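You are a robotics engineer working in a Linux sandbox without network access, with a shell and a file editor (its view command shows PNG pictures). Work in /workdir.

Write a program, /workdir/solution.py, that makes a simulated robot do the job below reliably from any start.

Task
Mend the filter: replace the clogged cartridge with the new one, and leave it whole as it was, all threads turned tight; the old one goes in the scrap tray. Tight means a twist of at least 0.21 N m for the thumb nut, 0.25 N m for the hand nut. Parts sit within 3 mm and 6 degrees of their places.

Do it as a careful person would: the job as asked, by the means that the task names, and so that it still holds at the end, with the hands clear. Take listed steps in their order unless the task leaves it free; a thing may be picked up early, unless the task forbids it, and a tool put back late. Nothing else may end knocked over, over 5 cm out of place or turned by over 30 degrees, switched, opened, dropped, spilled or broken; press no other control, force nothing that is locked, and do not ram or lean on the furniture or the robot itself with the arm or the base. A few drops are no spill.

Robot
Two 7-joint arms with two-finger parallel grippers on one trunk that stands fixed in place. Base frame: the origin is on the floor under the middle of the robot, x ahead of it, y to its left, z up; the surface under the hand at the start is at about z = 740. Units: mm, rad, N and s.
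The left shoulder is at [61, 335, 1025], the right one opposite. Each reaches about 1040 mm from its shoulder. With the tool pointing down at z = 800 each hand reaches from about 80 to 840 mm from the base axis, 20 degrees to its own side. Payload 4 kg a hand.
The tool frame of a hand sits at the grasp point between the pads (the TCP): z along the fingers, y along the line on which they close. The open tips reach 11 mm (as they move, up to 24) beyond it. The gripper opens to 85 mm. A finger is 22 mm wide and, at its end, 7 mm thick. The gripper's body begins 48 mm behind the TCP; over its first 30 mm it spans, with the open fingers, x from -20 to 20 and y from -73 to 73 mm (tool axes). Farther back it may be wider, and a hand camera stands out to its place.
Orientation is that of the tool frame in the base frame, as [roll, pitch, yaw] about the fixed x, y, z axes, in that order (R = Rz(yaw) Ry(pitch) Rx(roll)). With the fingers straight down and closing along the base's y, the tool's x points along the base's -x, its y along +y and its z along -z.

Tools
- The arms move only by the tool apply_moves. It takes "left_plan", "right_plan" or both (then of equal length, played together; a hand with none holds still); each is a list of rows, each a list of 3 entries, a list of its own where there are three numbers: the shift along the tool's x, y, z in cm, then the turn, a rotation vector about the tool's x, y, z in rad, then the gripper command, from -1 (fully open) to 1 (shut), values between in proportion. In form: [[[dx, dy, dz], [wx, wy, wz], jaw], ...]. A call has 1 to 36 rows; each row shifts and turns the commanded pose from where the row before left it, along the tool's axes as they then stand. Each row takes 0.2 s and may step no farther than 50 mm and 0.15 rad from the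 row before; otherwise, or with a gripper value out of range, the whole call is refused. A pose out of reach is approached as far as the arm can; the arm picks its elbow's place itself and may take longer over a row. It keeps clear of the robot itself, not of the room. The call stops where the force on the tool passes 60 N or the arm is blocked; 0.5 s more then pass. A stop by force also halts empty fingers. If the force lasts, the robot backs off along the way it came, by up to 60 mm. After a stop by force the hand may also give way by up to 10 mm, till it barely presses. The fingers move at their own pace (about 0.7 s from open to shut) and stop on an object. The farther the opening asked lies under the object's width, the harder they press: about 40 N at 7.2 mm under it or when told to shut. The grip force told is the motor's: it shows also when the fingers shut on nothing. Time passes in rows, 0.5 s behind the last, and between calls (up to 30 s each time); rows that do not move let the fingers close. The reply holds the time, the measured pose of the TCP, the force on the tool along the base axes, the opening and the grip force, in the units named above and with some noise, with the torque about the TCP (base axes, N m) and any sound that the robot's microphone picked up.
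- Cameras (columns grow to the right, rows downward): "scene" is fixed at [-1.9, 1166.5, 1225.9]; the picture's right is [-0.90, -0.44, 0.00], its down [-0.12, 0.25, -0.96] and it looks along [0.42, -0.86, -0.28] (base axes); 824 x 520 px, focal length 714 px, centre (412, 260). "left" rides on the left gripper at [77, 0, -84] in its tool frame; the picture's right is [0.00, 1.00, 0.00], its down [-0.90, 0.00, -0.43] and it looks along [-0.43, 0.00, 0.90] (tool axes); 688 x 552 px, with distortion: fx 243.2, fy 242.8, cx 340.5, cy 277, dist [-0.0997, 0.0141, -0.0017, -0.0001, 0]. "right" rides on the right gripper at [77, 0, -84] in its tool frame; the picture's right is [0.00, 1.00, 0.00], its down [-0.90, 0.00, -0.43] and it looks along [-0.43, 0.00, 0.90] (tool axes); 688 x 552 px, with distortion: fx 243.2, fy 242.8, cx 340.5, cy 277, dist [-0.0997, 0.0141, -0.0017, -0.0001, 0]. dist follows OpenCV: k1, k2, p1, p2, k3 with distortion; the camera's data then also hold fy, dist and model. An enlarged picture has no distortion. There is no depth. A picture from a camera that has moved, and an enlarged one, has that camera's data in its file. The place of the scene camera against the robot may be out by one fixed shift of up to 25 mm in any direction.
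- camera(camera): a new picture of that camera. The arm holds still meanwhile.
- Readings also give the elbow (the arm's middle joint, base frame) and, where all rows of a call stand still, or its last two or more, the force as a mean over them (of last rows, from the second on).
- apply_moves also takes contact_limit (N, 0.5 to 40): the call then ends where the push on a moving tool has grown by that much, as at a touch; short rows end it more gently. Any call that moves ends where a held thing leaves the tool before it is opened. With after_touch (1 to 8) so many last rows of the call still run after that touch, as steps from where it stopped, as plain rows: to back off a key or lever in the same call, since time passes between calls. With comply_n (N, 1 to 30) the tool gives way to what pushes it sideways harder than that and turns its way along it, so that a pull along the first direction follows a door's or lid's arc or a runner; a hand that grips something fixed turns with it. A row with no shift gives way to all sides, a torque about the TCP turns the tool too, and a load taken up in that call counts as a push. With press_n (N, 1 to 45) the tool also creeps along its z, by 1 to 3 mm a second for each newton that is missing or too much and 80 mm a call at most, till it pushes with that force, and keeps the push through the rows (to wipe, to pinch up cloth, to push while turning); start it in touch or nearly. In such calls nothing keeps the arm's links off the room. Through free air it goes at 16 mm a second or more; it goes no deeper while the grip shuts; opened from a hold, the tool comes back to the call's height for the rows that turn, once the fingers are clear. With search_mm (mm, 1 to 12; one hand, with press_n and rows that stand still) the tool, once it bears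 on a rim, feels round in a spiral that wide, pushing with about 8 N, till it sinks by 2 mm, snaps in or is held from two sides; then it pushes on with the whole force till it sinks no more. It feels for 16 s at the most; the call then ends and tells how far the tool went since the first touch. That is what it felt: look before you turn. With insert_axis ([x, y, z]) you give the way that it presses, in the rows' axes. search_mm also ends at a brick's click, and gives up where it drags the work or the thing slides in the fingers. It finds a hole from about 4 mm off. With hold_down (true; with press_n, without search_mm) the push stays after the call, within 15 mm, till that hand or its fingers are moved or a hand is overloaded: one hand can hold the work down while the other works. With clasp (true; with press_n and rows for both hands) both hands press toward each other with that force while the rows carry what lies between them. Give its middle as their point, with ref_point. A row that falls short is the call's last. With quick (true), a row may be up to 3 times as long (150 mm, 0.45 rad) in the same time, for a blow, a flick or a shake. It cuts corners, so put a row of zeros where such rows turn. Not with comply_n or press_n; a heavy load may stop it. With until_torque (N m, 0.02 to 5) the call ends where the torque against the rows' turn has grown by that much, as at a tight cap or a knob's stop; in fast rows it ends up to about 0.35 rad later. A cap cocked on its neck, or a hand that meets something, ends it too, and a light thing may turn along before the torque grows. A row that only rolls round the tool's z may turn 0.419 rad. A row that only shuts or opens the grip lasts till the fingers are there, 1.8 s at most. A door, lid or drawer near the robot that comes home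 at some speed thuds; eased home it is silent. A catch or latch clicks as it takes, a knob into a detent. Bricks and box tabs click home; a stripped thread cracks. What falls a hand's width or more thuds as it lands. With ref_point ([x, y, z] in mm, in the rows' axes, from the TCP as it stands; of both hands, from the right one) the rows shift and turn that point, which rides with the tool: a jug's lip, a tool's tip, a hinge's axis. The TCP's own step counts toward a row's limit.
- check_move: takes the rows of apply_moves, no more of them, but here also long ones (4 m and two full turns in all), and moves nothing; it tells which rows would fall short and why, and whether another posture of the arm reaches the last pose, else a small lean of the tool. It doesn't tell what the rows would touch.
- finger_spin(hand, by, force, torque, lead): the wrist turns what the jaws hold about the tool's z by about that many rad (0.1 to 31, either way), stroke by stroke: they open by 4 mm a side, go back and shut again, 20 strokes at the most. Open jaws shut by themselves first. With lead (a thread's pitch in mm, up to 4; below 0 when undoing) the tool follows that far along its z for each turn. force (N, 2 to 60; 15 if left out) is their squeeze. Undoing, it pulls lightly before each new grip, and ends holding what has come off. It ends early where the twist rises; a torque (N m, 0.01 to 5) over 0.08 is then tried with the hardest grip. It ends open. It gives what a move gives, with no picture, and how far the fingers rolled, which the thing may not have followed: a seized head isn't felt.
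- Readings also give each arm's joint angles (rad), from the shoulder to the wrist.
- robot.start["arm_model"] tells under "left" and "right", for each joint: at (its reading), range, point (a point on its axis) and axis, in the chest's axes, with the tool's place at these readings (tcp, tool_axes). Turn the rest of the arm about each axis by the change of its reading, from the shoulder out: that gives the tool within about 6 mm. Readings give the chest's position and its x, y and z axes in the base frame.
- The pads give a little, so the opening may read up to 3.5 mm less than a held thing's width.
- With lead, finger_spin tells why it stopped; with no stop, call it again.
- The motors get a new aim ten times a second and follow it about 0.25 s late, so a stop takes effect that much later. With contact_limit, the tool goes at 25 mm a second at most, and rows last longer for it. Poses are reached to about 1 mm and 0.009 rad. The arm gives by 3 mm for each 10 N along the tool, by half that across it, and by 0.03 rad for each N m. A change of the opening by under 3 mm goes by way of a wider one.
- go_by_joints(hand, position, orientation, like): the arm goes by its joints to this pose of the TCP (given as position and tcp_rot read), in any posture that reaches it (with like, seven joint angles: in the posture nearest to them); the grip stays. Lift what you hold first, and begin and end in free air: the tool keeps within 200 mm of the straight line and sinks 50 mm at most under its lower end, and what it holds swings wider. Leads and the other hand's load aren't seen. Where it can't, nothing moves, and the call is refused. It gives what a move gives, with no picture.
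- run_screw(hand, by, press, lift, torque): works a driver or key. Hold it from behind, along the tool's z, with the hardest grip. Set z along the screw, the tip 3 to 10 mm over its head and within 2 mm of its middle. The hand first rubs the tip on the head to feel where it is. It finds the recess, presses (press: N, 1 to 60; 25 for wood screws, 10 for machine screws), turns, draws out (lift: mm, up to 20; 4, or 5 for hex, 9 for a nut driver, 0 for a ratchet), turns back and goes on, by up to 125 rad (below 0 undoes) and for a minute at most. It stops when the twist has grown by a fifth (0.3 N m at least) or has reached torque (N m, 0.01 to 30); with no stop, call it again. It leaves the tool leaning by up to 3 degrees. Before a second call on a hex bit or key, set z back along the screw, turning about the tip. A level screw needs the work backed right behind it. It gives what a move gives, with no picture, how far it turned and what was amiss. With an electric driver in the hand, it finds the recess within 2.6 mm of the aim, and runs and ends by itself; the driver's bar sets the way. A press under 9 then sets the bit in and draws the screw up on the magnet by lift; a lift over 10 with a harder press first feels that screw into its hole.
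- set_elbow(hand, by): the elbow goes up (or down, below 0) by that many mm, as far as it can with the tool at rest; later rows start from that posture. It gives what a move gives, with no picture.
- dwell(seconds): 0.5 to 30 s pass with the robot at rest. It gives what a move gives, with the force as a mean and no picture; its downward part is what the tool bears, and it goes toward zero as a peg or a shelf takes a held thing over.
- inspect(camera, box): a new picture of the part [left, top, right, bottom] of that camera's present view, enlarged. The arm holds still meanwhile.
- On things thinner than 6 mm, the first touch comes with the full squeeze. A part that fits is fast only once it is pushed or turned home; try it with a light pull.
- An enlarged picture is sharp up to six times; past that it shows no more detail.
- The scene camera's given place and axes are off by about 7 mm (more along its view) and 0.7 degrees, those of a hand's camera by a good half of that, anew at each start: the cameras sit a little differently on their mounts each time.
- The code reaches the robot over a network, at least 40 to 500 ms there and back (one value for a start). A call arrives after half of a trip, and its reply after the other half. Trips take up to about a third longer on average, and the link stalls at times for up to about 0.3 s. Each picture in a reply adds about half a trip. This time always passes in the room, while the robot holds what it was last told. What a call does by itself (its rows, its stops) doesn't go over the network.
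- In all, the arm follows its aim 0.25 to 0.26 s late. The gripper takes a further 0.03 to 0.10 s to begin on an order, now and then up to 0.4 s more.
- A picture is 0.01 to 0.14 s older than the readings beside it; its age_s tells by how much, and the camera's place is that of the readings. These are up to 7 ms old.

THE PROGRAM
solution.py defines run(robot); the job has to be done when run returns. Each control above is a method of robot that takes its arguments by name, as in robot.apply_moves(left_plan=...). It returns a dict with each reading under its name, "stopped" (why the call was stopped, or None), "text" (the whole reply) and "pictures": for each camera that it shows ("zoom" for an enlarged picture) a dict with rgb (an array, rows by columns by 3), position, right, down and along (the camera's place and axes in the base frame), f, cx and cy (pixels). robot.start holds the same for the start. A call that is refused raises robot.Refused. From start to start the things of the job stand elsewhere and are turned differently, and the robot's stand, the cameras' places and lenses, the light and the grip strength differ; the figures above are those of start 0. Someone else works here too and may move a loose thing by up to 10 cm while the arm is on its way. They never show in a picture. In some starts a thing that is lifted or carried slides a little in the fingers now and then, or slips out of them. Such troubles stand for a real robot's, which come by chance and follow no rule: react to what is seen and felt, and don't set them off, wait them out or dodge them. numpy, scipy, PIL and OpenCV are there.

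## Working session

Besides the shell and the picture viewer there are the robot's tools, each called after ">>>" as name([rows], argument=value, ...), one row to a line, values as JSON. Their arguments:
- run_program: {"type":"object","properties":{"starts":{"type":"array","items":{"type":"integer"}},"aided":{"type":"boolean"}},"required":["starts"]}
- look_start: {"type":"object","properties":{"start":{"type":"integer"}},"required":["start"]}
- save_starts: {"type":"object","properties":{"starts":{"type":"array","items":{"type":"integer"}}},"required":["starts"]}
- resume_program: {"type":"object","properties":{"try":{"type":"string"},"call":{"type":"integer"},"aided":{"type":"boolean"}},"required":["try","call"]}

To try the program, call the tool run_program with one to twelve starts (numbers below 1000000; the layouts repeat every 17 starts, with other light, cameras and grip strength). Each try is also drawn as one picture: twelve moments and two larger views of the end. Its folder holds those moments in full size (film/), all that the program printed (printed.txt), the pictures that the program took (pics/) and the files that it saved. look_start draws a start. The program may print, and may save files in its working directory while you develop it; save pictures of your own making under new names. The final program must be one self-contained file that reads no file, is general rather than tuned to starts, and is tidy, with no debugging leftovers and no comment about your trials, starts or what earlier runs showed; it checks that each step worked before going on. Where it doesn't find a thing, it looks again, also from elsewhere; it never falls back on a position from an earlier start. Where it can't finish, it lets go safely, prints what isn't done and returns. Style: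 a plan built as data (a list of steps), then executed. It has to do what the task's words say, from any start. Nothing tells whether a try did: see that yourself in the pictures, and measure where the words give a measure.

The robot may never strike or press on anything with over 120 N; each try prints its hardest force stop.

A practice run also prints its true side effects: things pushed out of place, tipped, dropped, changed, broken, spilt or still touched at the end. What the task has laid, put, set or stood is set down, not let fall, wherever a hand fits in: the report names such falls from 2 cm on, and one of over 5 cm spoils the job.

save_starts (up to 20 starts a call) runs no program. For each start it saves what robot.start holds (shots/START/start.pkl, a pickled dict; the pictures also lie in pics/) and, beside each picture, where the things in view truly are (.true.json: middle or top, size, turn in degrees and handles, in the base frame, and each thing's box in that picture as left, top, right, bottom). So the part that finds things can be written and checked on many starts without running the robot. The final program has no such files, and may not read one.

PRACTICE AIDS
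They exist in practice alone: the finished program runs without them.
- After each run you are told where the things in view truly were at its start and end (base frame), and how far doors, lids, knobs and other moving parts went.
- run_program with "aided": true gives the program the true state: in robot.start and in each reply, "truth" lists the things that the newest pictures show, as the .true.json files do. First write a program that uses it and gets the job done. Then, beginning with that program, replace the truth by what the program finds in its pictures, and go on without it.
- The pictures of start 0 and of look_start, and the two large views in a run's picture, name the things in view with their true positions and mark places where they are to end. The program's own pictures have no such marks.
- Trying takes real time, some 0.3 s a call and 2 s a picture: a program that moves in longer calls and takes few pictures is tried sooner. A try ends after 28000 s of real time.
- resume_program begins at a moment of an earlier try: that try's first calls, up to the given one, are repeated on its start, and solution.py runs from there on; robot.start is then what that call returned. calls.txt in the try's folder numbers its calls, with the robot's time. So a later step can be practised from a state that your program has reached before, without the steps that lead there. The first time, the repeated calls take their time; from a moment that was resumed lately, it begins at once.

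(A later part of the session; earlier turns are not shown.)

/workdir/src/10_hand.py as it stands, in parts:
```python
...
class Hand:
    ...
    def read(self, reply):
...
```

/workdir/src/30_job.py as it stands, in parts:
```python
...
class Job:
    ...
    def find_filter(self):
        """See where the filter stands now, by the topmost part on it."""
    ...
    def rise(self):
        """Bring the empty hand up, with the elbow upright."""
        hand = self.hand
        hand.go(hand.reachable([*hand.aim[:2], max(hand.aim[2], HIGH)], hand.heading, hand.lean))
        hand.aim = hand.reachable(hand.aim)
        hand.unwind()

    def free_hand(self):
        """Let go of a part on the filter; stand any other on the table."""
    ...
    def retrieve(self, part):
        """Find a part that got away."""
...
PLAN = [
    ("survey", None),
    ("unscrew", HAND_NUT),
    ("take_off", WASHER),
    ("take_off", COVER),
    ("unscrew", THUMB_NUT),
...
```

```bash
cd /workdir && sed -n 1,420p src/30_job.py
```

```text
# ---------------------------------------------------------------- the job

class Job:
    """What the robot knows of the things, and the steps of the plan."""

    def __init__(self, robot):
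        self.robot = robot
        self.hands = {side: Hand(robot, side) for side in ("left", "right")}
        self.hand = self.hands["left"]
        self.mount = np.zeros(6)
        self.bare = None            # the table that was free at the start
        self.axis = None            # of the filter's rod
        self.inlet = 0.0            # the way from the rod to the cartridge that is changed
        self.tray = None
        self.fitted = [CARBON, OLD, BAR, THUMB_NUT, COVER, WASHER, HAND_NUT]
        self.raised = {HAND_NUT: 0.0, THUMB_NUT: 0.0}    # over their seats
        self.places = {}            # of the parts that stand on the table
        self.spots = {}             # kept free for parts to be put on
        self.lost = set()
        self.scrapped = False

    # ------------------------------------------------------------ looking

    def look(self):
        side = self.hand.side
        return View(self.robot.camera(camera=side)["pictures"][side], self.hand.rot, self.mount, rows=FINGER_ROW)

    def look_closely(self, xy, z, radius):
        hand = self.hand
        lens, tcp = self.lens
        corners = np.column_stack([xy + radius * unit(np.arange(8) * math.pi / 4).T, np.full(8, z)])
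        corners = tcp + (corners - hand.pos) @ hand.rot @ lens.tool.T
        pixels = np.array(lens.project(corners[:, :2], corners[:, 2])[:2])
        size = np.array(lens.tones.shape[1::-1])
        half = np.minimum(np.maximum(np.ptp(pixels, axis=1) / 2, size / 12), size / 2 - 1)
        middle = np.clip((pixels.min(axis=1) + pixels.max(axis=1)) / 2, half, size - half - 1)
        box = [int(v) for v in (*(middle - half), *(middle + half))]
        return View(self.robot.inspect(camera=hand.side, box=box)["pictures"]["zoom"], hand.rot, self.mount)

    def sight(self, part, xy, foot, yaw=0.0, reach=10.0):
        """The part's outline in a close look at where it is thought to be, or None."""
        z = foot + part.height
        return locate(self.look_closely(xy, z, outline(part)[0].max() + reach + 6), part, xy, z, yaw, reach)

    def look_down_on(self, xy, height=HIGH, behind=0.0, swing=0.0):
        """A picture with the camera straight over the place, or as near to that as the arm gets."""
        heading = self.hand.easy_heading(xy) + swing
        pos = [*(xy + (CAMERA_BEHIND + behind) * unit(heading)), height]
        self.travel(self.hand.reachable(pos), heading)
        return self.look()

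    def stands(self, xy):
        """Pictures of a place, then from places round it."""
        yield self.look_down_on(xy)
        for shift in ((0, 130), (0, -130), (-130, 0), (110, 0), (0, 300), (0, -300)):
            yield self.look_down_on(xy + shift, HIGH + 50)

    def pick_out(self, view, part, bare, near=None):
        """The part on the table in this picture, proved by its outline, or None."""
        score, yaws = loose_places(view, part, bare)
        score *= np.linalg.norm(MAP - self.axis, axis=2) > 85
        if near is not None:
            score *= 0.5 + 0.5 * ramp(np.linalg.norm(MAP - near, axis=2), 300, 100)
        for cell in best_cells(score, MAP, 3, 25.0, 0.15):
            fit = self.sight(part, MAP[cell], TABLE, yaws[cell])
            if fit:
                self.places[part] = fit.xy
                return fit
        return None

    def find(self, part):
        """Look for a part on the table. Gives its outline and a picture from straight over it."""
        near = self.places.get(part, self.axis)
        for view in self.stands(near):
            fit = self.pick_out(view, part, view.bare, near)
            if fit:
                return fit, (view if np.linalg.norm(fit.xy - view.place[:2]) < 50 else self.look_down_on(fit.xy))
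        raise Trouble(f"the {part.name} is not to be seen")

    def find_filter(self):
        """See where the filter stands now, by the topmost part on it."""
        top = self.fitted[-1]
        for view in self.stands(self.axis):
            middle = bowl_place(view, self.axis, 150.0)
            if top in (CARBON, OLD, NEW):
                if self.find_caps(view, middle):
                    return
                continue
            for guess in (self.axis, middle):
                fit = self.sight(top, guess, self.foot(top), self.bar_yaw(view, guess), reach=15.0)
                if fit:
                    return self.follow(top, fit)
        raise Trouble("the filter is not to be seen")

    def bar_yaw(self, view, xy):
        yaws = colour_scores(view, BAR, patch(xy, 90.0, 1.5), self.foot(BAR) + BAR.height)[1]
        return yaws[len(yaws) // 2, len(yaws) // 2]

    def find_caps(self, view, middle):
        """Measure the open filter by its cartridges. The one that stays has the green cap."""
        ways = np.radians(np.arange(0, 360, 5))
        caps = [patch(middle + SPIGOT * unit(way), 10.0, 2.0) for way in ways]
        redness = np.array([view.sample(cap, self.foot(CARBON) + CARBON.height)[0][..., 1].mean() for cap in caps])
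        greenest = np.argmin(redness)
        NOTE("caps", np.degrees(ways[greenest]), redness[greenest], redness[greenest - 36], middle - self.axis)
        carbon = self.sight(CARBON, middle + SPIGOT * unit(ways[greenest]), self.foot(CARBON))
        if not carbon or redness[greenest - len(ways) // 2] - redness[greenest] < 0.2:
            return False
        if self.fitted[-1] is not CARBON:
            fit = self.sight(self.fitted[-1], 2 * middle - carbon.xy, self.foot(CARBON), reach=14.0)
            if not fit:
                return False
            other = fit.xy
        elif np.linalg.norm(carbon.xy - self.seat(CARBON)[0]) < 1.5:
            return True
        else:
            other = 2 * bowl_place(self.look_closely(middle, BOWL_TOP, 85.0), middle, 8.0) - carbon.xy
        self.axis, self.inlet = (carbon.xy + other) / 2, math.atan2(*(other - carbon.xy)[::-1])
        return True

    def follow(self, part, fit):
        """Take the filter's place from a part on it. One that is not threaded has some play."""
        shift = fit.xy - self.seat(part)[0]
        self.axis = self.axis + shift * (1.0 if part.lead or np.linalg.norm(shift) > 2.0 else 0.5)
        if part is BAR:
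            self.inlet += wrap(2 * (fit.yaw - self.inlet)) / 2

    def find_tray(self):
        for view in self.stands(self.axis if self.tray is None else self.tray[0]):
            self.tray = tray_place(view)
            if self.tray:
                return self.tray
        raise Trouble("the scrap tray is not to be seen")

    # ------------------------------------------------------------ finding the way

    def travel(self, pos, heading, lean=0.0, hold=2):
        """Up, over everything, and down to a pose."""
        hand = self.hand
        pos = np.array(pos, float)
        level = max(pos[2], CLEAR + hand.load.grip if hand.load else HIGH)
        if np.linalg.norm(pos[:2] - hand.aim[:2]) > 15 or abs(heading - hand.heading) > 0.1:
            if hand.aim[2] < level - 1:
                hand.go(hand.reachable([*hand.aim[:2], level], hand.heading, hand.lean))
            hand.go(hand.reachable([*pos[:2], level], heading, lean), heading, lean)
        hand.go(pos, heading, lean, hold=hold)

    def lean_for(self, xy, heading, heights):
        """The least lean with which the hand reaches all these heights over a place, or None."""
        for lean in sorted(np.linspace(-0.48, 0.48, 25), key=abs):
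            if not any(self.hand.stretch(np.array([*xy, z]), heading, lean) for z in heights):
                return float(lean)
        return None

    def choose_pose(self, view, part, xy, liked, yaw=None):
        """The heading and lean that leave the hand most room round a part on the table."""
        blocked = (view.seen & ~view.bare).astype(np.float32)
        if COVER in self.places and part is not COVER:
            blocked[np.linalg.norm(MAP - self.places[COVER], axis=2) < COVER.radius + 5] = 3.0
        blocked = cv2.GaussianBlur(blocked, (0, 0), 2.0)
        easy = self.hand.easy_heading(xy)
        headings = easy + (np.linspace(-2.25, 2.25, 19) if yaw is None else wrap(yaw - easy + np.array([0, math.pi])))
        jaw = part.width / 2
        outposts = [(ahead, side * left, weight) for ahead in (-12, 12) for side in (-1, 1)
                    for left, weight in ((jaw + 12, 3.0), (jaw + 26, 2.0), (60, 1.0), (78, 1.0))]
        outposts += [(ahead, left, 0.7) for ahead in (-65, -90, -115) for left in (-25, 0, 25)]
        options = []
        for heading in headings[np.abs(headings - easy) < SWING]:
            tcp = xy - part.aside * unit(heading)
            lean = self.lean_for(tcp, heading, [TABLE + part.grip, TABLE + part.grip + HOVER])
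            if lean is not None:
                cost = 40 * abs(lean) + 0.8 * abs(heading - liked)
                for ahead, left, weight in outposts:
                    cell = (tcp + ahead * unit(heading) + left * unit(heading + math.pi / 2) - MAP[0, 0]) / CELL
                    cost += weight * blocked[tuple(np.clip(np.round(cell).astype(int), 0, np.array(blocked.shape) - 1))]
                options.append((cost, float(heading), lean))
        if not options:
            raise Trouble(f"the {part.name} is out of reach")
        return min(options)[1:]

    def choose_spot(self, part):
        """The free place on the table that is best for a part: room all round, well in reach, near the filter."""
        room = cv2.distanceTransform(self.bare.astype(np.uint8), cv2.DIST_L2, 5) * CELL
        score = ramp(room - part.radius, 0, 50 if part is COVER else 80)
        edge = np.argmax(self.bare, axis=0) * CELL + MAP[0, 0, 0]
        score = np.minimum(score, ramp(MAP[..., 0] - np.median(edge[self.bare.any(axis=0)]), -100, 170))
        for other, xy in [*self.spots.items(), *self.places.items()]:
            if other is not part:
                gap = np.linalg.norm(MAP - xy, axis=2) - other.radius - part.radius
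                score = np.minimum(score, ramp(gap, 0, 100 if COVER in (part, other) else 75 if NEW in (part, other) else 55))
        reach = np.linalg.norm(MAP - self.hand.shoulder[:2], axis=2) - part.aside * np.array([[[1]], [[-1]]])
        score = np.minimum(score, np.minimum(ramp(reach[0], 255, 310), ramp(reach[1], 620, 570)))
        best = peak(score - np.linalg.norm(MAP - self.axis, axis=2) / 3000)
        if score[best] < 0.25:
            raise Trouble(f"there is no room on the table for the {part.name}")
        self.spots[part] = MAP[best]

    # ------------------------------------------------------------ gripping and letting go

    @staticmethod
    def over(part, xy, z, heading):
        """Where the TCP has to be for the middle of the held part to be over a place."""
        return np.array([*(xy - part.aside * unit(heading)), z])

    def let_go(self, part, rise=HOVER):
        hand = self.hand
        hand.load = None
        hand.set_jaw(part.width + 14, 2)
        if not hand.to_height(hand.aim[2] + rise, step=20):
            raise Trouble(f"the hand did not come clear of the {part.name}")

    def grip(self, part, xy, foot, heading, lean=0.0, squeeze=85.0):
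        """Take a last look at a part, lower the hand round it and shut the fingers."""
        hand = self.hand
        hand.jaw = jaw_for(part.width + 14)
        self.travel(self.over(part, xy, foot + part.grip + HOVER, heading), heading, lean)
        fit = self.sight(part, xy, foot, heading)
        if not fit:
            raise Trouble(f"the {part.name} is not where it was")
        if part is BAR:
            heading += wrap(2 * (fit.yaw - heading)) / 2
        height = foot + part.grip
        hand.go(self.over(part, fit.xy, height + max(part.height + 30 - part.grip, 0) + 8, heading), heading, hold=1)
        hand.settle()
        hand.to_height(height, step=5, contact_limit=6)
        if hand.aim[2] > height + 2.0:
            hand.to_height(height + HOVER)
            raise Trouble(f"the fingers met something over the {part.name}")
        hand.settle(0.6)
        hand.set_jaw(part.width - squeeze, 2)
        if abs(hand.width - part.width) > 4.0:
            self.let_go(part)
            raise Trouble(f"the fingers did not close on the {part.name}")
        hand.load = part
        return fit

    def check_hold(self, part):
        """See that the part has not slid in the fingers."""
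        hand = self.hand
        xy = hand.pos[:2] + part.aside * unit(hand.heading)
        fit = self.sight(part, xy, hand.pos[2] - part.grip, hand.heading, reach=6.0)
        NOTE("hold", part.name, fit and ((fit.xy - xy) @ turn([0, 0, hand.heading])[:2, :2]).round(2), fit and (round(fit.swell, 2), round(fit.share, 2)), hand.width)
        if not fit or np.linalg.norm(fit.xy - xy) > 2.8:
            raise Trouble(f"the {part.name} has slid in the fingers")

    def lower(self, part, foot, force=4.0):
        """Lower the held part until it rests. Gives how far over that height its foot is then."""
        hand = self.hand
        hand.to_height(foot + part.grip - 10, step=5, contact_limit=force)
        NOTE("lower", part.name, round(hand.pos[2] - foot - part.grip, 1), hand.force, hand.stopped)
        return hand.pos[2] - foot - part.grip

    def clear_spot(self, part, liked):
        """With the hand still empty, see that the part's spot is free. Gives the heading to put it down with."""
        for _ in range(5):
            if part not in self.spots:
                self.choose_spot(part)
            spot = self.spots[part]
            view = self.look_down_on(spot)
            under = np.linalg.norm(MAP - spot, axis=2) < part.radius + 25
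            if (view.seen & ~view.bare)[under].mean() < 0.03:
                return self.choose_pose(view, part, spot, liked)[0]
            NOTE("spot taken", part.name, spot)
            self.bare &= view.bare | ~under
            del self.spots[part]
        raise Trouble(f"there is no free spot for the {part.name}")

    def put_down(self, part, heading):
        """Stand the held part on its spot."""
        spot = self.spots[part]
        self.travel(self.over(part, spot, TABLE + part.grip + 18, heading), heading, self.hand.lean, hold=0)
        self.lower(part, TABLE)
        self.places[part] = self.spots.pop(part)
        self.let_go(part)
        if not self.sight(part, spot, TABLE, heading):
            raise Lost(part, "does not stand where it was put")

    def pick_up(self, part, liked):
        """Take a part from the table so that it hangs straight under an upright hand."""
        for _ in range(3):
            fit, view = self.find(part)
            heading, lean = self.choose_pose(view, part, fit.xy, liked, fit.yaw if part is BAR else None)
            if lean:
                self.clear_spot(part, heading)
            self.grip(part, fit.xy, TABLE, heading, lean)
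            self.hand.go(self.hand.aim + [0, 0, 15], step=10)
            if not lean:
                del self.places[part]
                return
            self.put_down(part, self.hand.easy_heading(self.spots[part]))
        raise Trouble(f"the {part.name} could not be taken upright")

    # ------------------------------------------------------------ at the filter

    def foot(self, part):
        """The height of a part's foot while it is on the filter."""
        return TABLE + part.seat + self.raised.get(part, 0.0)

    def seat(self, part):
        """Where a part belongs in the filter, and the heading of a hand that misses the rod there."""
        easy = self.hand.easy_heading(self.axis)
        aside = {OLD: SPIGOT, NEW: SPIGOT, CARBON: -SPIGOT, BAR: 0.0}.get(part)
        if aside is None:
            return self.axis, easy
        return self.axis + aside * unit(self.inlet), easy + wrap(2 * (self.inlet - easy)) / 2

    def draw_off(self, part):
        """Lift the held part straight up until it is clear of the rod."""
        hand = self.hand
        start = hand.aim[2]
        if not hand.to_height(start + 12, step=4, contact_limit=10) or hand.force[2] < -8.0:
            hand.to_height(start, step=4, contact_limit=20)
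            self.let_go(part)
            raise Trouble(f"the {part.name} does not come off")
        self.fitted.remove(part)
        hand.go([*hand.aim[:2], CLEAR + part.grip], step=20)

    def slide_on(self, part, heading):
        """Lower the held part over the rod until it rests on its seat or on its thread."""
        hand = self.hand
        xy, foot = self.seat(part)[0], TABLE + part.seat + part.travel
        self.travel(self.over(part, xy, CLEAR + part.grip, heading), heading, hold=1)
        self.check_hold(part)
        if part in (COVER, NEW):
            hand.settle(1.5)
            hand.move(self.over(part, xy, foot + part.grip + (52 if part is COVER else 35), heading), step=20, hold=1)
        hand.settle()
        gap = self.lower(part, foot, 6.0)
        if gap > 3.0:
            hand.feel_in()
            gap = hand.pos[2] - foot - part.grip
            NOTE("felt in", gap, hand.pos[:2] - xy, hand.force, hand.stopped)
        if abs(gap) > 4.0:
            raise Trouble(f"the {part.name} did not go on")
        self.fitted.append(part)
        self.raised[part] = part.travel

    def confirm(self, part):
        """See that a part sits in its place on the filter."""
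        xy = self.seat(part)[0]
        fit = self.sight(part, xy, self.foot(part), self.inlet)
        if not fit or np.linalg.norm(fit.xy - xy) > 4.0:
            self.fitted.remove(part)
            raise Lost(part, "does not sit in its place")
        self.follow(part, fit)

    def still_threaded(self):
        """Pull lightly at the held nut; the hand goes back down if the thread holds."""
        hand = self.hand
        start = hand.aim[2]
        for lift in (PULL, 2 * PULL):
            hand.to_height(start + lift, hold=3)
            NOTE("pull", round(start, 1), lift, hand.force, hand.width)
            if hand.force[2] < -3.0:
                hand.to_height(start)
                return True
        return False

    def stroke(self, part, heading, **options):
        """Turn the held nut to this heading and go with its travel. False where the turn was cut short."""
        hand = self.hand
        before = hand.heading
        whole = hand.move(hand.aim + [0, 0, part.lead * (heading - before) / math.tau], heading, **options)
        self.raised[part] += part.lead * (hand.heading - before) / math.tau
        NOTE("stroke", round(self.raised[part], 1), hand.pos - hand.aim, hand.force, hand.twist, round(hand.joints[6], 2), hand.stopped)
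        return whole

    def wind_back(self, part, heading):
        """Open, turn back to this heading and shut again."""
        hand = self.hand
        hand.load = None
        hand.set_jaw(part.width + 10)
        hand.go([*self.axis, self.foot(part) + part.grip], heading, hold=1)
        hand.settle(0.8)
        hand.set_jaw(part.width - 5)
        hand.load = part
        hand.check_load()

    # ------------------------------------------------------------ the steps

    def survey(self):
        """Find the filter, the new cartridge, the tray and the free table; measure the camera's mount."""
        views = [View(self.robot.start["pictures"][side], hand.rot) for side, hand in self.hands.items()]
        guesses = filter_places(views, views[0].bare | views[1].bare)
        side, other = ("right", "left") if guesses and guesses[0][1] < 0 else ("left", "right")
        hand = self.hand = self.hands[side]
        self.lens = (views[side == "right"], hand.pos.copy())
        self.hands[other].stow()
        hand.go(hand.reachable([*hand.aim[:2], HIGH + 75]))
        hand.unwind()
        middle = guesses[0] if guesses else np.array([450.0, 0.0])
        outward = math.copysign(1.0, hand.shoulder[1])
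        for shift in ((-40, 430), (0, 200), (0, -240), (0, 0)):
            xy = middle + np.multiply(shift, [1, outward])
            views.append(self.look_down_on(xy, HIGH + 50))
        self.bare = functools.reduce(np.logical_or, [view.bare for view in views])
        for guess in filter_places(views, self.bare):
            if self.measure_rod(guess):
                break
        else:
            raise Trouble("the filter is not to be seen")
        for view in views[2:]:
            self.tray = self.tray or tray_place(view)
        scores = [loose_places(view, NEW, self.bare)[0] for view in views]
        total = np.sum(np.maximum(scores, 0), axis=0) * (np.linalg.norm(MAP - self.axis, axis=2) > 110)
        self.places[NEW] = MAP[peak(total)]
        self.find(NEW)
        for part in (COVER, BAR, HAND_NUT, THUMB_NUT, WASHER):
            self.choose_spot(part)
        NOTE("survey", self.axis, self.tray, self.places.values(), [(p.name, xy) for p, xy in self.spots.items()])

    def measure_rod(self, guess):
        """See the hand nut from several sides: that gives the rod's place and the camera's mount."""
        hand = self.hand
        foot = TABLE + HAND_NUT.seat
        top = foot + HAND_NUT.height
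        self.look_down_on(guess)
        fit = self.sight(HAND_NUT, guess, foot, reach=25.0)
```

```bash
cd /workdir && sed -n 420,900p src/30_job.py; cat build.sh; cat dev/harness.py
```

```text
        fit = self.sight(HAND_NUT, guess, foot, reach=25.0)
        if not fit:
            return False
        sightings = []
        for swing, behind, rise in ((0, 77, 120), (0, 0, 65), (-1.9, 0, 65), (-1.9, 60, 65), (1.9, 0, 110), (1.9, 0, 65)):
            heading = hand.easy_heading(fit.xy) + swing
            hand.go(hand.reachable([*(fit.xy + behind * unit(heading)), top + rise]), heading, hold=2)
            view = self.look_closely(fit.xy, top, 42.0)
            seen = locate(view, HAND_NUT, fit.xy, top, reach=18.0)
            if seen:
                sightings.append((view, seen.points))
        if len(sightings) < 5:
            return False
        mount, axis, scatter = calibrate(sightings, top, HAND_NUT.face, fit.xy)
        NOTE("calibrated", mount.round(4), axis.round(2), round(scatter, 2), len(sightings))
        if scatter < 0.4:
            self.mount, self.axis = mount, axis
        return scatter < 0.4

    def unscrew(self, part):
        if part not in self.fitted:
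            return
        hand = self.hand
        down = self.clear_spot(part, hand.easy_heading(self.axis) + SWING)
        self.find_filter()
        easy = hand.easy_heading(self.axis)
        self.follow(part, self.grip(part, self.axis, self.foot(part), easy - SWING))
        for _ in range(12):
            self.stroke(part, easy + SWING)
            if self.raised[part] > part.travel - 0.5 * part.lead and not self.still_threaded():
                hand.set_jaw(0.0)
                self.draw_off(part)
                return self.put_down(part, down)
            self.raised[part] = min(self.raised[part], part.travel)
            self.wind_back(part, easy - SWING)
        self.let_go(part)
        raise Trouble(f"the {part.name} does not come off")

    def take_off(self, part):
        if part not in self.fitted:
            return
        down = self.clear_spot(part, self.seat(part)[1])
        self.find_filter()
        xy, heading = self.seat(part)
        self.follow(part, self.grip(part, xy, self.foot(part), heading if part is BAR else down))
        self.draw_off(part)
        self.put_down(part, down)

    def scrap(self, part):
        if self.scrapped:
            return
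        hand = self.hand
        middle, yaw = self.find_tray()
        heading = hand.easy_heading(middle)
        sides = turn([0.0, 0.0, yaw])[:2, :2]
        heights = [TRAY_FLOOR + part.grip, TRAY_FLOOR + part.grip + 55]
        for inward in np.linspace(0, 60, 7):
            xy = middle + sides @ np.clip(inward * unit(heading) @ sides, [-36, -22], [36, 22])
            lean = self.lean_for(xy, heading, heights)
            if lean == 0:
                break
        if lean is None:
            raise Trouble("the scrap tray is out of reach")
        NOTE("tray", middle, xy, lean)
        if part in self.fitted:
            self.find_filter()
            self.grip(part, self.seat(part)[0], self.foot(part), self.seat(part)[1])
            self.draw_off(part)
        else:
            self.pick_up(part, heading)
        heading = heading if lean else hand.heading
        self.travel([*(xy - 35 * math.sin(lean) * unit(heading)), heights[1]], heading, lean, hold=0)
        self.lower(part, TRAY_FLOOR)
        self.let_go(part, 50.0)
        if np.linalg.norm(self.find_tray()[0] - middle) > 15.0:
            raise Lost(part, "may have missed the tray")
        self.scrapped = True

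    def put_on(self, part):
        if part in self.fitted:
            return
        hand = self.hand
        if part in (BAR, NEW):
            self.find_filter()
        heading = self.seat(part)[1]
        self.pick_up(part, heading)
        if part in (BAR, NEW):
            nearest = heading + math.pi * round((hand.heading - heading) / math.pi)
            heading = nearest if abs(nearest - hand.easy_heading(self.axis)) < SWING else heading
        else:
            heading = hand.heading
        self.slide_on(part, heading)
        self.let_go(part)
        self.confirm(part)

    def screw_on(self, part):
        hand = self.hand
        easy = hand.easy_heading(self.axis)
        if part in self.fitted:
            self.grip(part, self.axis, self.foot(part), easy + SWING, squeeze=5.0)
        else:
            self.pick_up(part, easy + 1.5)
            self.slide_on(part, hand.heading)
            hand.set_jaw(part.width - 5)
            hand.go(hand.aim, easy + SWING)
        hand.to_height(hand.aim[2] - 1.5)
        caught = False
        for count in range(14):
            if not self.stroke(part, easy - SWING, until_torque=0.12) and self.raised[part] < 1.5 * part.lead:
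                break
            caught = caught or self.still_threaded()
            if not caught:
                self.raised[part] = part.travel
                if count == 3:
                    self.draw_off(part)
                    self.lost.add(part)
                    raise Trouble(f"the {part.name} does not catch its thread")
                hand.to_height(self.foot(part) + part.grip, step=3, contact_limit=5)
            self.raised[part] = max(self.raised[part], 0.0)
            self.wind_back(part, easy + SWING)
            if not caught:
                hand.to_height(hand.aim[2] - 1.5)
        self.raised[part] = 0.0
        self.wind_back(part, easy)
        tight = any(hand.tighten(part) for _ in range(3))
        self.let_go(part)
        self.confirm(part)
        if not tight:
            raise Trouble(f"the {part.name} is not tight")

    def stand_back(self):
        self.rise()
        self.look()

    # ------------------------------------------------------------ when a step fails

    def rise(self):
        """Bring the empty hand up, with the elbow upright."""
        hand = self.hand
        hand.go(hand.reachable([*hand.aim[:2], max(hand.aim[2], HIGH)], hand.heading, hand.lean))
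        hand.aim = hand.reachable(hand.aim)
        hand.unwind()

    def free_hand(self):
        """Let go of a part on the filter; stand any other on the table."""
        hand, part = self.hand, self.hand.load
        if part in self.fitted:
            self.let_go(part)
        elif part:
            self.lost.add(part)
            hand.to_height(max(hand.aim[2], CLEAR + part.grip), step=20)
            if part not in self.spots:
                self.choose_spot(part)
            self.put_down(part, hand.heading)
        else:
            hand.set_jaw(hand.width + 14)

    def retrieve(self, part):
        """Find a part that got away."""
        if part in self.fitted:
            self.fitted.remove(part)
        self.find_filter()
        xy = self.seat(part)[0]
        self.raised[part] = part.travel
        fit = self.sight(part, xy, self.foot(part), self.inlet, reach=4.0)
        if fit:
            self.fitted.append(part)
        else:
            self.find(part)
        self.lost.remove(part)

    def attempt(self, action, part):
        """Do a step, picking up after what goes wrong. False where it could not be done."""
        for count in range(ATTEMPTS):
            NOTE("STEP", action, part and part.name)
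            try:
                self.free_hand() if count else None
                self.rise() if self.axis is not None else None
                for stray in list(self.lost):
                    self.retrieve(stray)
                if count and self.axis is not None:
                    self.find_filter()
                getattr(self, action)(*([part] if part else []))
                return True
            except (Trouble, self.robot.Refused) as trouble:
                NOTE("TROUBLE", trouble)
                print(f"{action}: {trouble}")
                if isinstance(trouble, Lost):
                    self.lost.add(trouble.part)
        return False


PLAN = [
    ("survey", None),
    ("unscrew", HAND_NUT),
    ("take_off", WASHER),
    ("take_off", COVER),
    ("unscrew", THUMB_NUT),
    ("take_off", BAR),
    ("scrap", OLD),
    ("put_on", NEW),
    ("put_on", BAR),
    ("screw_on", THUMB_NUT),
    ("put_on", COVER),
    ("put_on", WASHER),
    ("screw_on", HAND_NUT),
    ("stand_back", None),
]


def run(robot):
    job = Job(robot)
    for index, (action, part) in enumerate(PLAN):
        if not job.attempt(action, part):
            print("not done:", PLAN[index][0], part and part.name)
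            return
#!/bin/sh
cd /workdir
if [ "$1" = dev ]; then cat src/*.py dev/harness.py > solution.py; else cat src/*.py | grep -v '^ *NOTE(' > solution.py; fi
python3 -c "import ast;ast.parse(open('solution.py').read())" && wc -l solution.py


import pickle, time, traceback
np.set_printoptions(suppress=True, linewidth=200, precision=2)
_LOG = open("log.txt", "w")
_FINE = open("fine.txt", "w")
_S = dict(t=0.0, n=0, truth={}, job=None, recs=[])
def NOTE(*a): print(f"[{_S['t']:.0f}/{_S['n']}]", *[x[:75] if isinstance(x, str) and x.startswith("stopped in") else x for x in a], file=_LOG, flush=True)
class _Spy:
    def __init__(s, robot):
        s.r = robot; s.start = robot.start; s.Refused = robot.Refused; s.see(robot.start)
    def see(s, r):
        job = _S["job"]; h = job and job.hand
        for t in r.get("truth", []) or []:
            n = t["name"]
            if "centre" not in t: continue
            c = np.array(t["centre"]); old = _S["truth"].get(n)
            if h and h.load and h.load.name == n:
                rel = (c - h.pos); rel[:2] = rel[:2] @ turn([0, 0, h.heading])[:2, :2]
                NOTE("   T held", n, rel.round(1), "tilt", t["tilt"], "foot", round(t["foot_top_z"][0] - h.pos[2] + h.load.grip, 1))
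            elif old is None or np.abs(c - old[0]).max() > 1.5 or abs(t["tilt"] - old[1]) > 1 or (n == "filter head" and abs(t["yaw"] - old[2]) > 1):
                NOTE("   T", n, t["centre"], "yaw", t["yaw"], "tilt", t["tilt"])
            _S["truth"][n] = (c, t["tilt"], t["yaw"])
    def __getattr__(s, name):
        def call(**k):
            r = getattr(s.r, name)(**k); _S["n"] += 1; _S["t"] = r.get("clock", _S["t"])
            if r.get("stopped") and "contact_limit" not in k and "until_torque" not in k: NOTE("   stopped:", r["stopped"])
            if "left_elbow" in r and r["left_elbow"][2] < _S.get("elbow", 1250) - 10: _S["elbow"] = r["left_elbow"][2]; NOTE("   low elbow", r["left_elbow"])
            txt = r.get("text", ""); h = _S["job"] and _S["job"].hand
            if h and h.load and "left_position" in r:
                print(f"[{_S['t']:.1f}/{_S['n']}]", h.load.name, r["left_position"], "foot", round(r["left_position"][2] - h.load.grip - 740), r["left_gripper_width"], r["left_grip_force"], r["left_wrist_force"], (r["stopped"] or "")[:60], file=_FINE, flush=True)
            for w in ("sound", "thud", "crack", "click"):
                if w in txt: NOTE("   heard:", txt[txt.index(w):txt.index(w) + 40].replace("\n", " | ")); break
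            if r.get("pictures"):
                s.see(r); h = _S["job"].hand
                _S["recs"].append(dict(n=_S["n"], rot=h.rot.copy(), pos=h.pos.copy(), mount=_S["job"].mount.copy(), load=h.load and h.load.name, truth=r.get("truth")))
            return r
        return call
_init = Job.__init__
def _init2(s, robot):
    _init(s, robot); _S["job"] = s
Job.__init__ = _init2
_locate = locate
def locate(view, part, xy, z, yaw=0.0, reach=12.0):
    f = _locate(view, part, xy, z, yaw, reach); t = _S["truth"].get(part.name)
    _S["recs"][-1].update(part=part.name, xy=np.array(xy), z=z, yaw=yaw, reach=reach)
    NOTE("   see", part.name, "NONE" if not f else f"{f.xy.round(1)} moved {(f.xy - xy).round(1)} err {t and (f.xy - t[0][:2]).round(1)} swell {f.swell:.2f} share {f.share:.2f}")
    return f
_retrieve = Job.retrieve
def _retrieve2(s, part):
    if not _S.get(("shot", part, s.hand.load, len(s.fitted))):
        _S[("shot", part, s.hand.load, len(s.fitted))] = 1
        s.robot.camera(camera="scene"); s.look()
        t = _S["truth"][part.name]; NOTE("LOST", part.name, "hand", s.hand.pos, round(math.degrees(s.hand.heading)), "truth", t)
        if t[0][2] > 700:
            for d in ((0, 0), (0, 130), (-110, -70)):
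                s.look_down_on(t[0][:2] + d); s.look_closely(t[0][:2], t[0][2], 75.0); _S["recs"][-1]["lost"] = part.name
    _retrieve(s, part)
Job.retrieve = _retrieve2
_run = run
def run(robot):
    try: _run(_Spy(robot))
    except Exception:
        NOTE(traceback.format_exc()); print(traceback.format_exc()[-400:])
    finally:
        NOTE("END"); pickle.dump(_S["recs"], open("recs.pkl", "wb"))
```

```bash
cd /workdir && python3 - <<'EOF'
import re
p='src/30_job.py'
s=open(p).read()
s=s.replace('''                self.free_hand() if count else None
                self.rise() if self.axis is not None else None
                for stray in list(self.lost):
                    self.retrieve(stray)
                if count and self.axis is not None:
                    self.find_filter()
''','''                if count:
                    self.recover()
                elif self.axis is not None:
                    self.rise()
''')
s=s.replace('''    def attempt(self, action, part):
''','''    def recover(self):
        """After a step has failed: empty the hand, and see where things are."""
        self.free_hand()
        self.rise()
        for stray in list(self.lost):
            self.retrieve(stray)
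        if self.axis is not None:
            self.find_filter()

    def give_up(self):
        """Set down what the hand holds, and bring it clear."""
        for action in (self.free_hand, self.free_hand, self.rise):
            try:
                action()
            except (Trouble, self.robot.Refused) as trouble:
                print(f"leaving off: {trouble}")

    def attempt(self, action, part):
''')
s=s.replace('''            print("not done:", PLAN[index][0], part and part.name)
            return
''','''            job.give_up()
            print("Not done:", "; ".join(f"{step} {thing.name}" if thing else step for step, thing in PLAN[index:]))
            return
''')
open(p,'w').write(s)
EOF
./build.sh dev
```

```text
1258 solution.py
```

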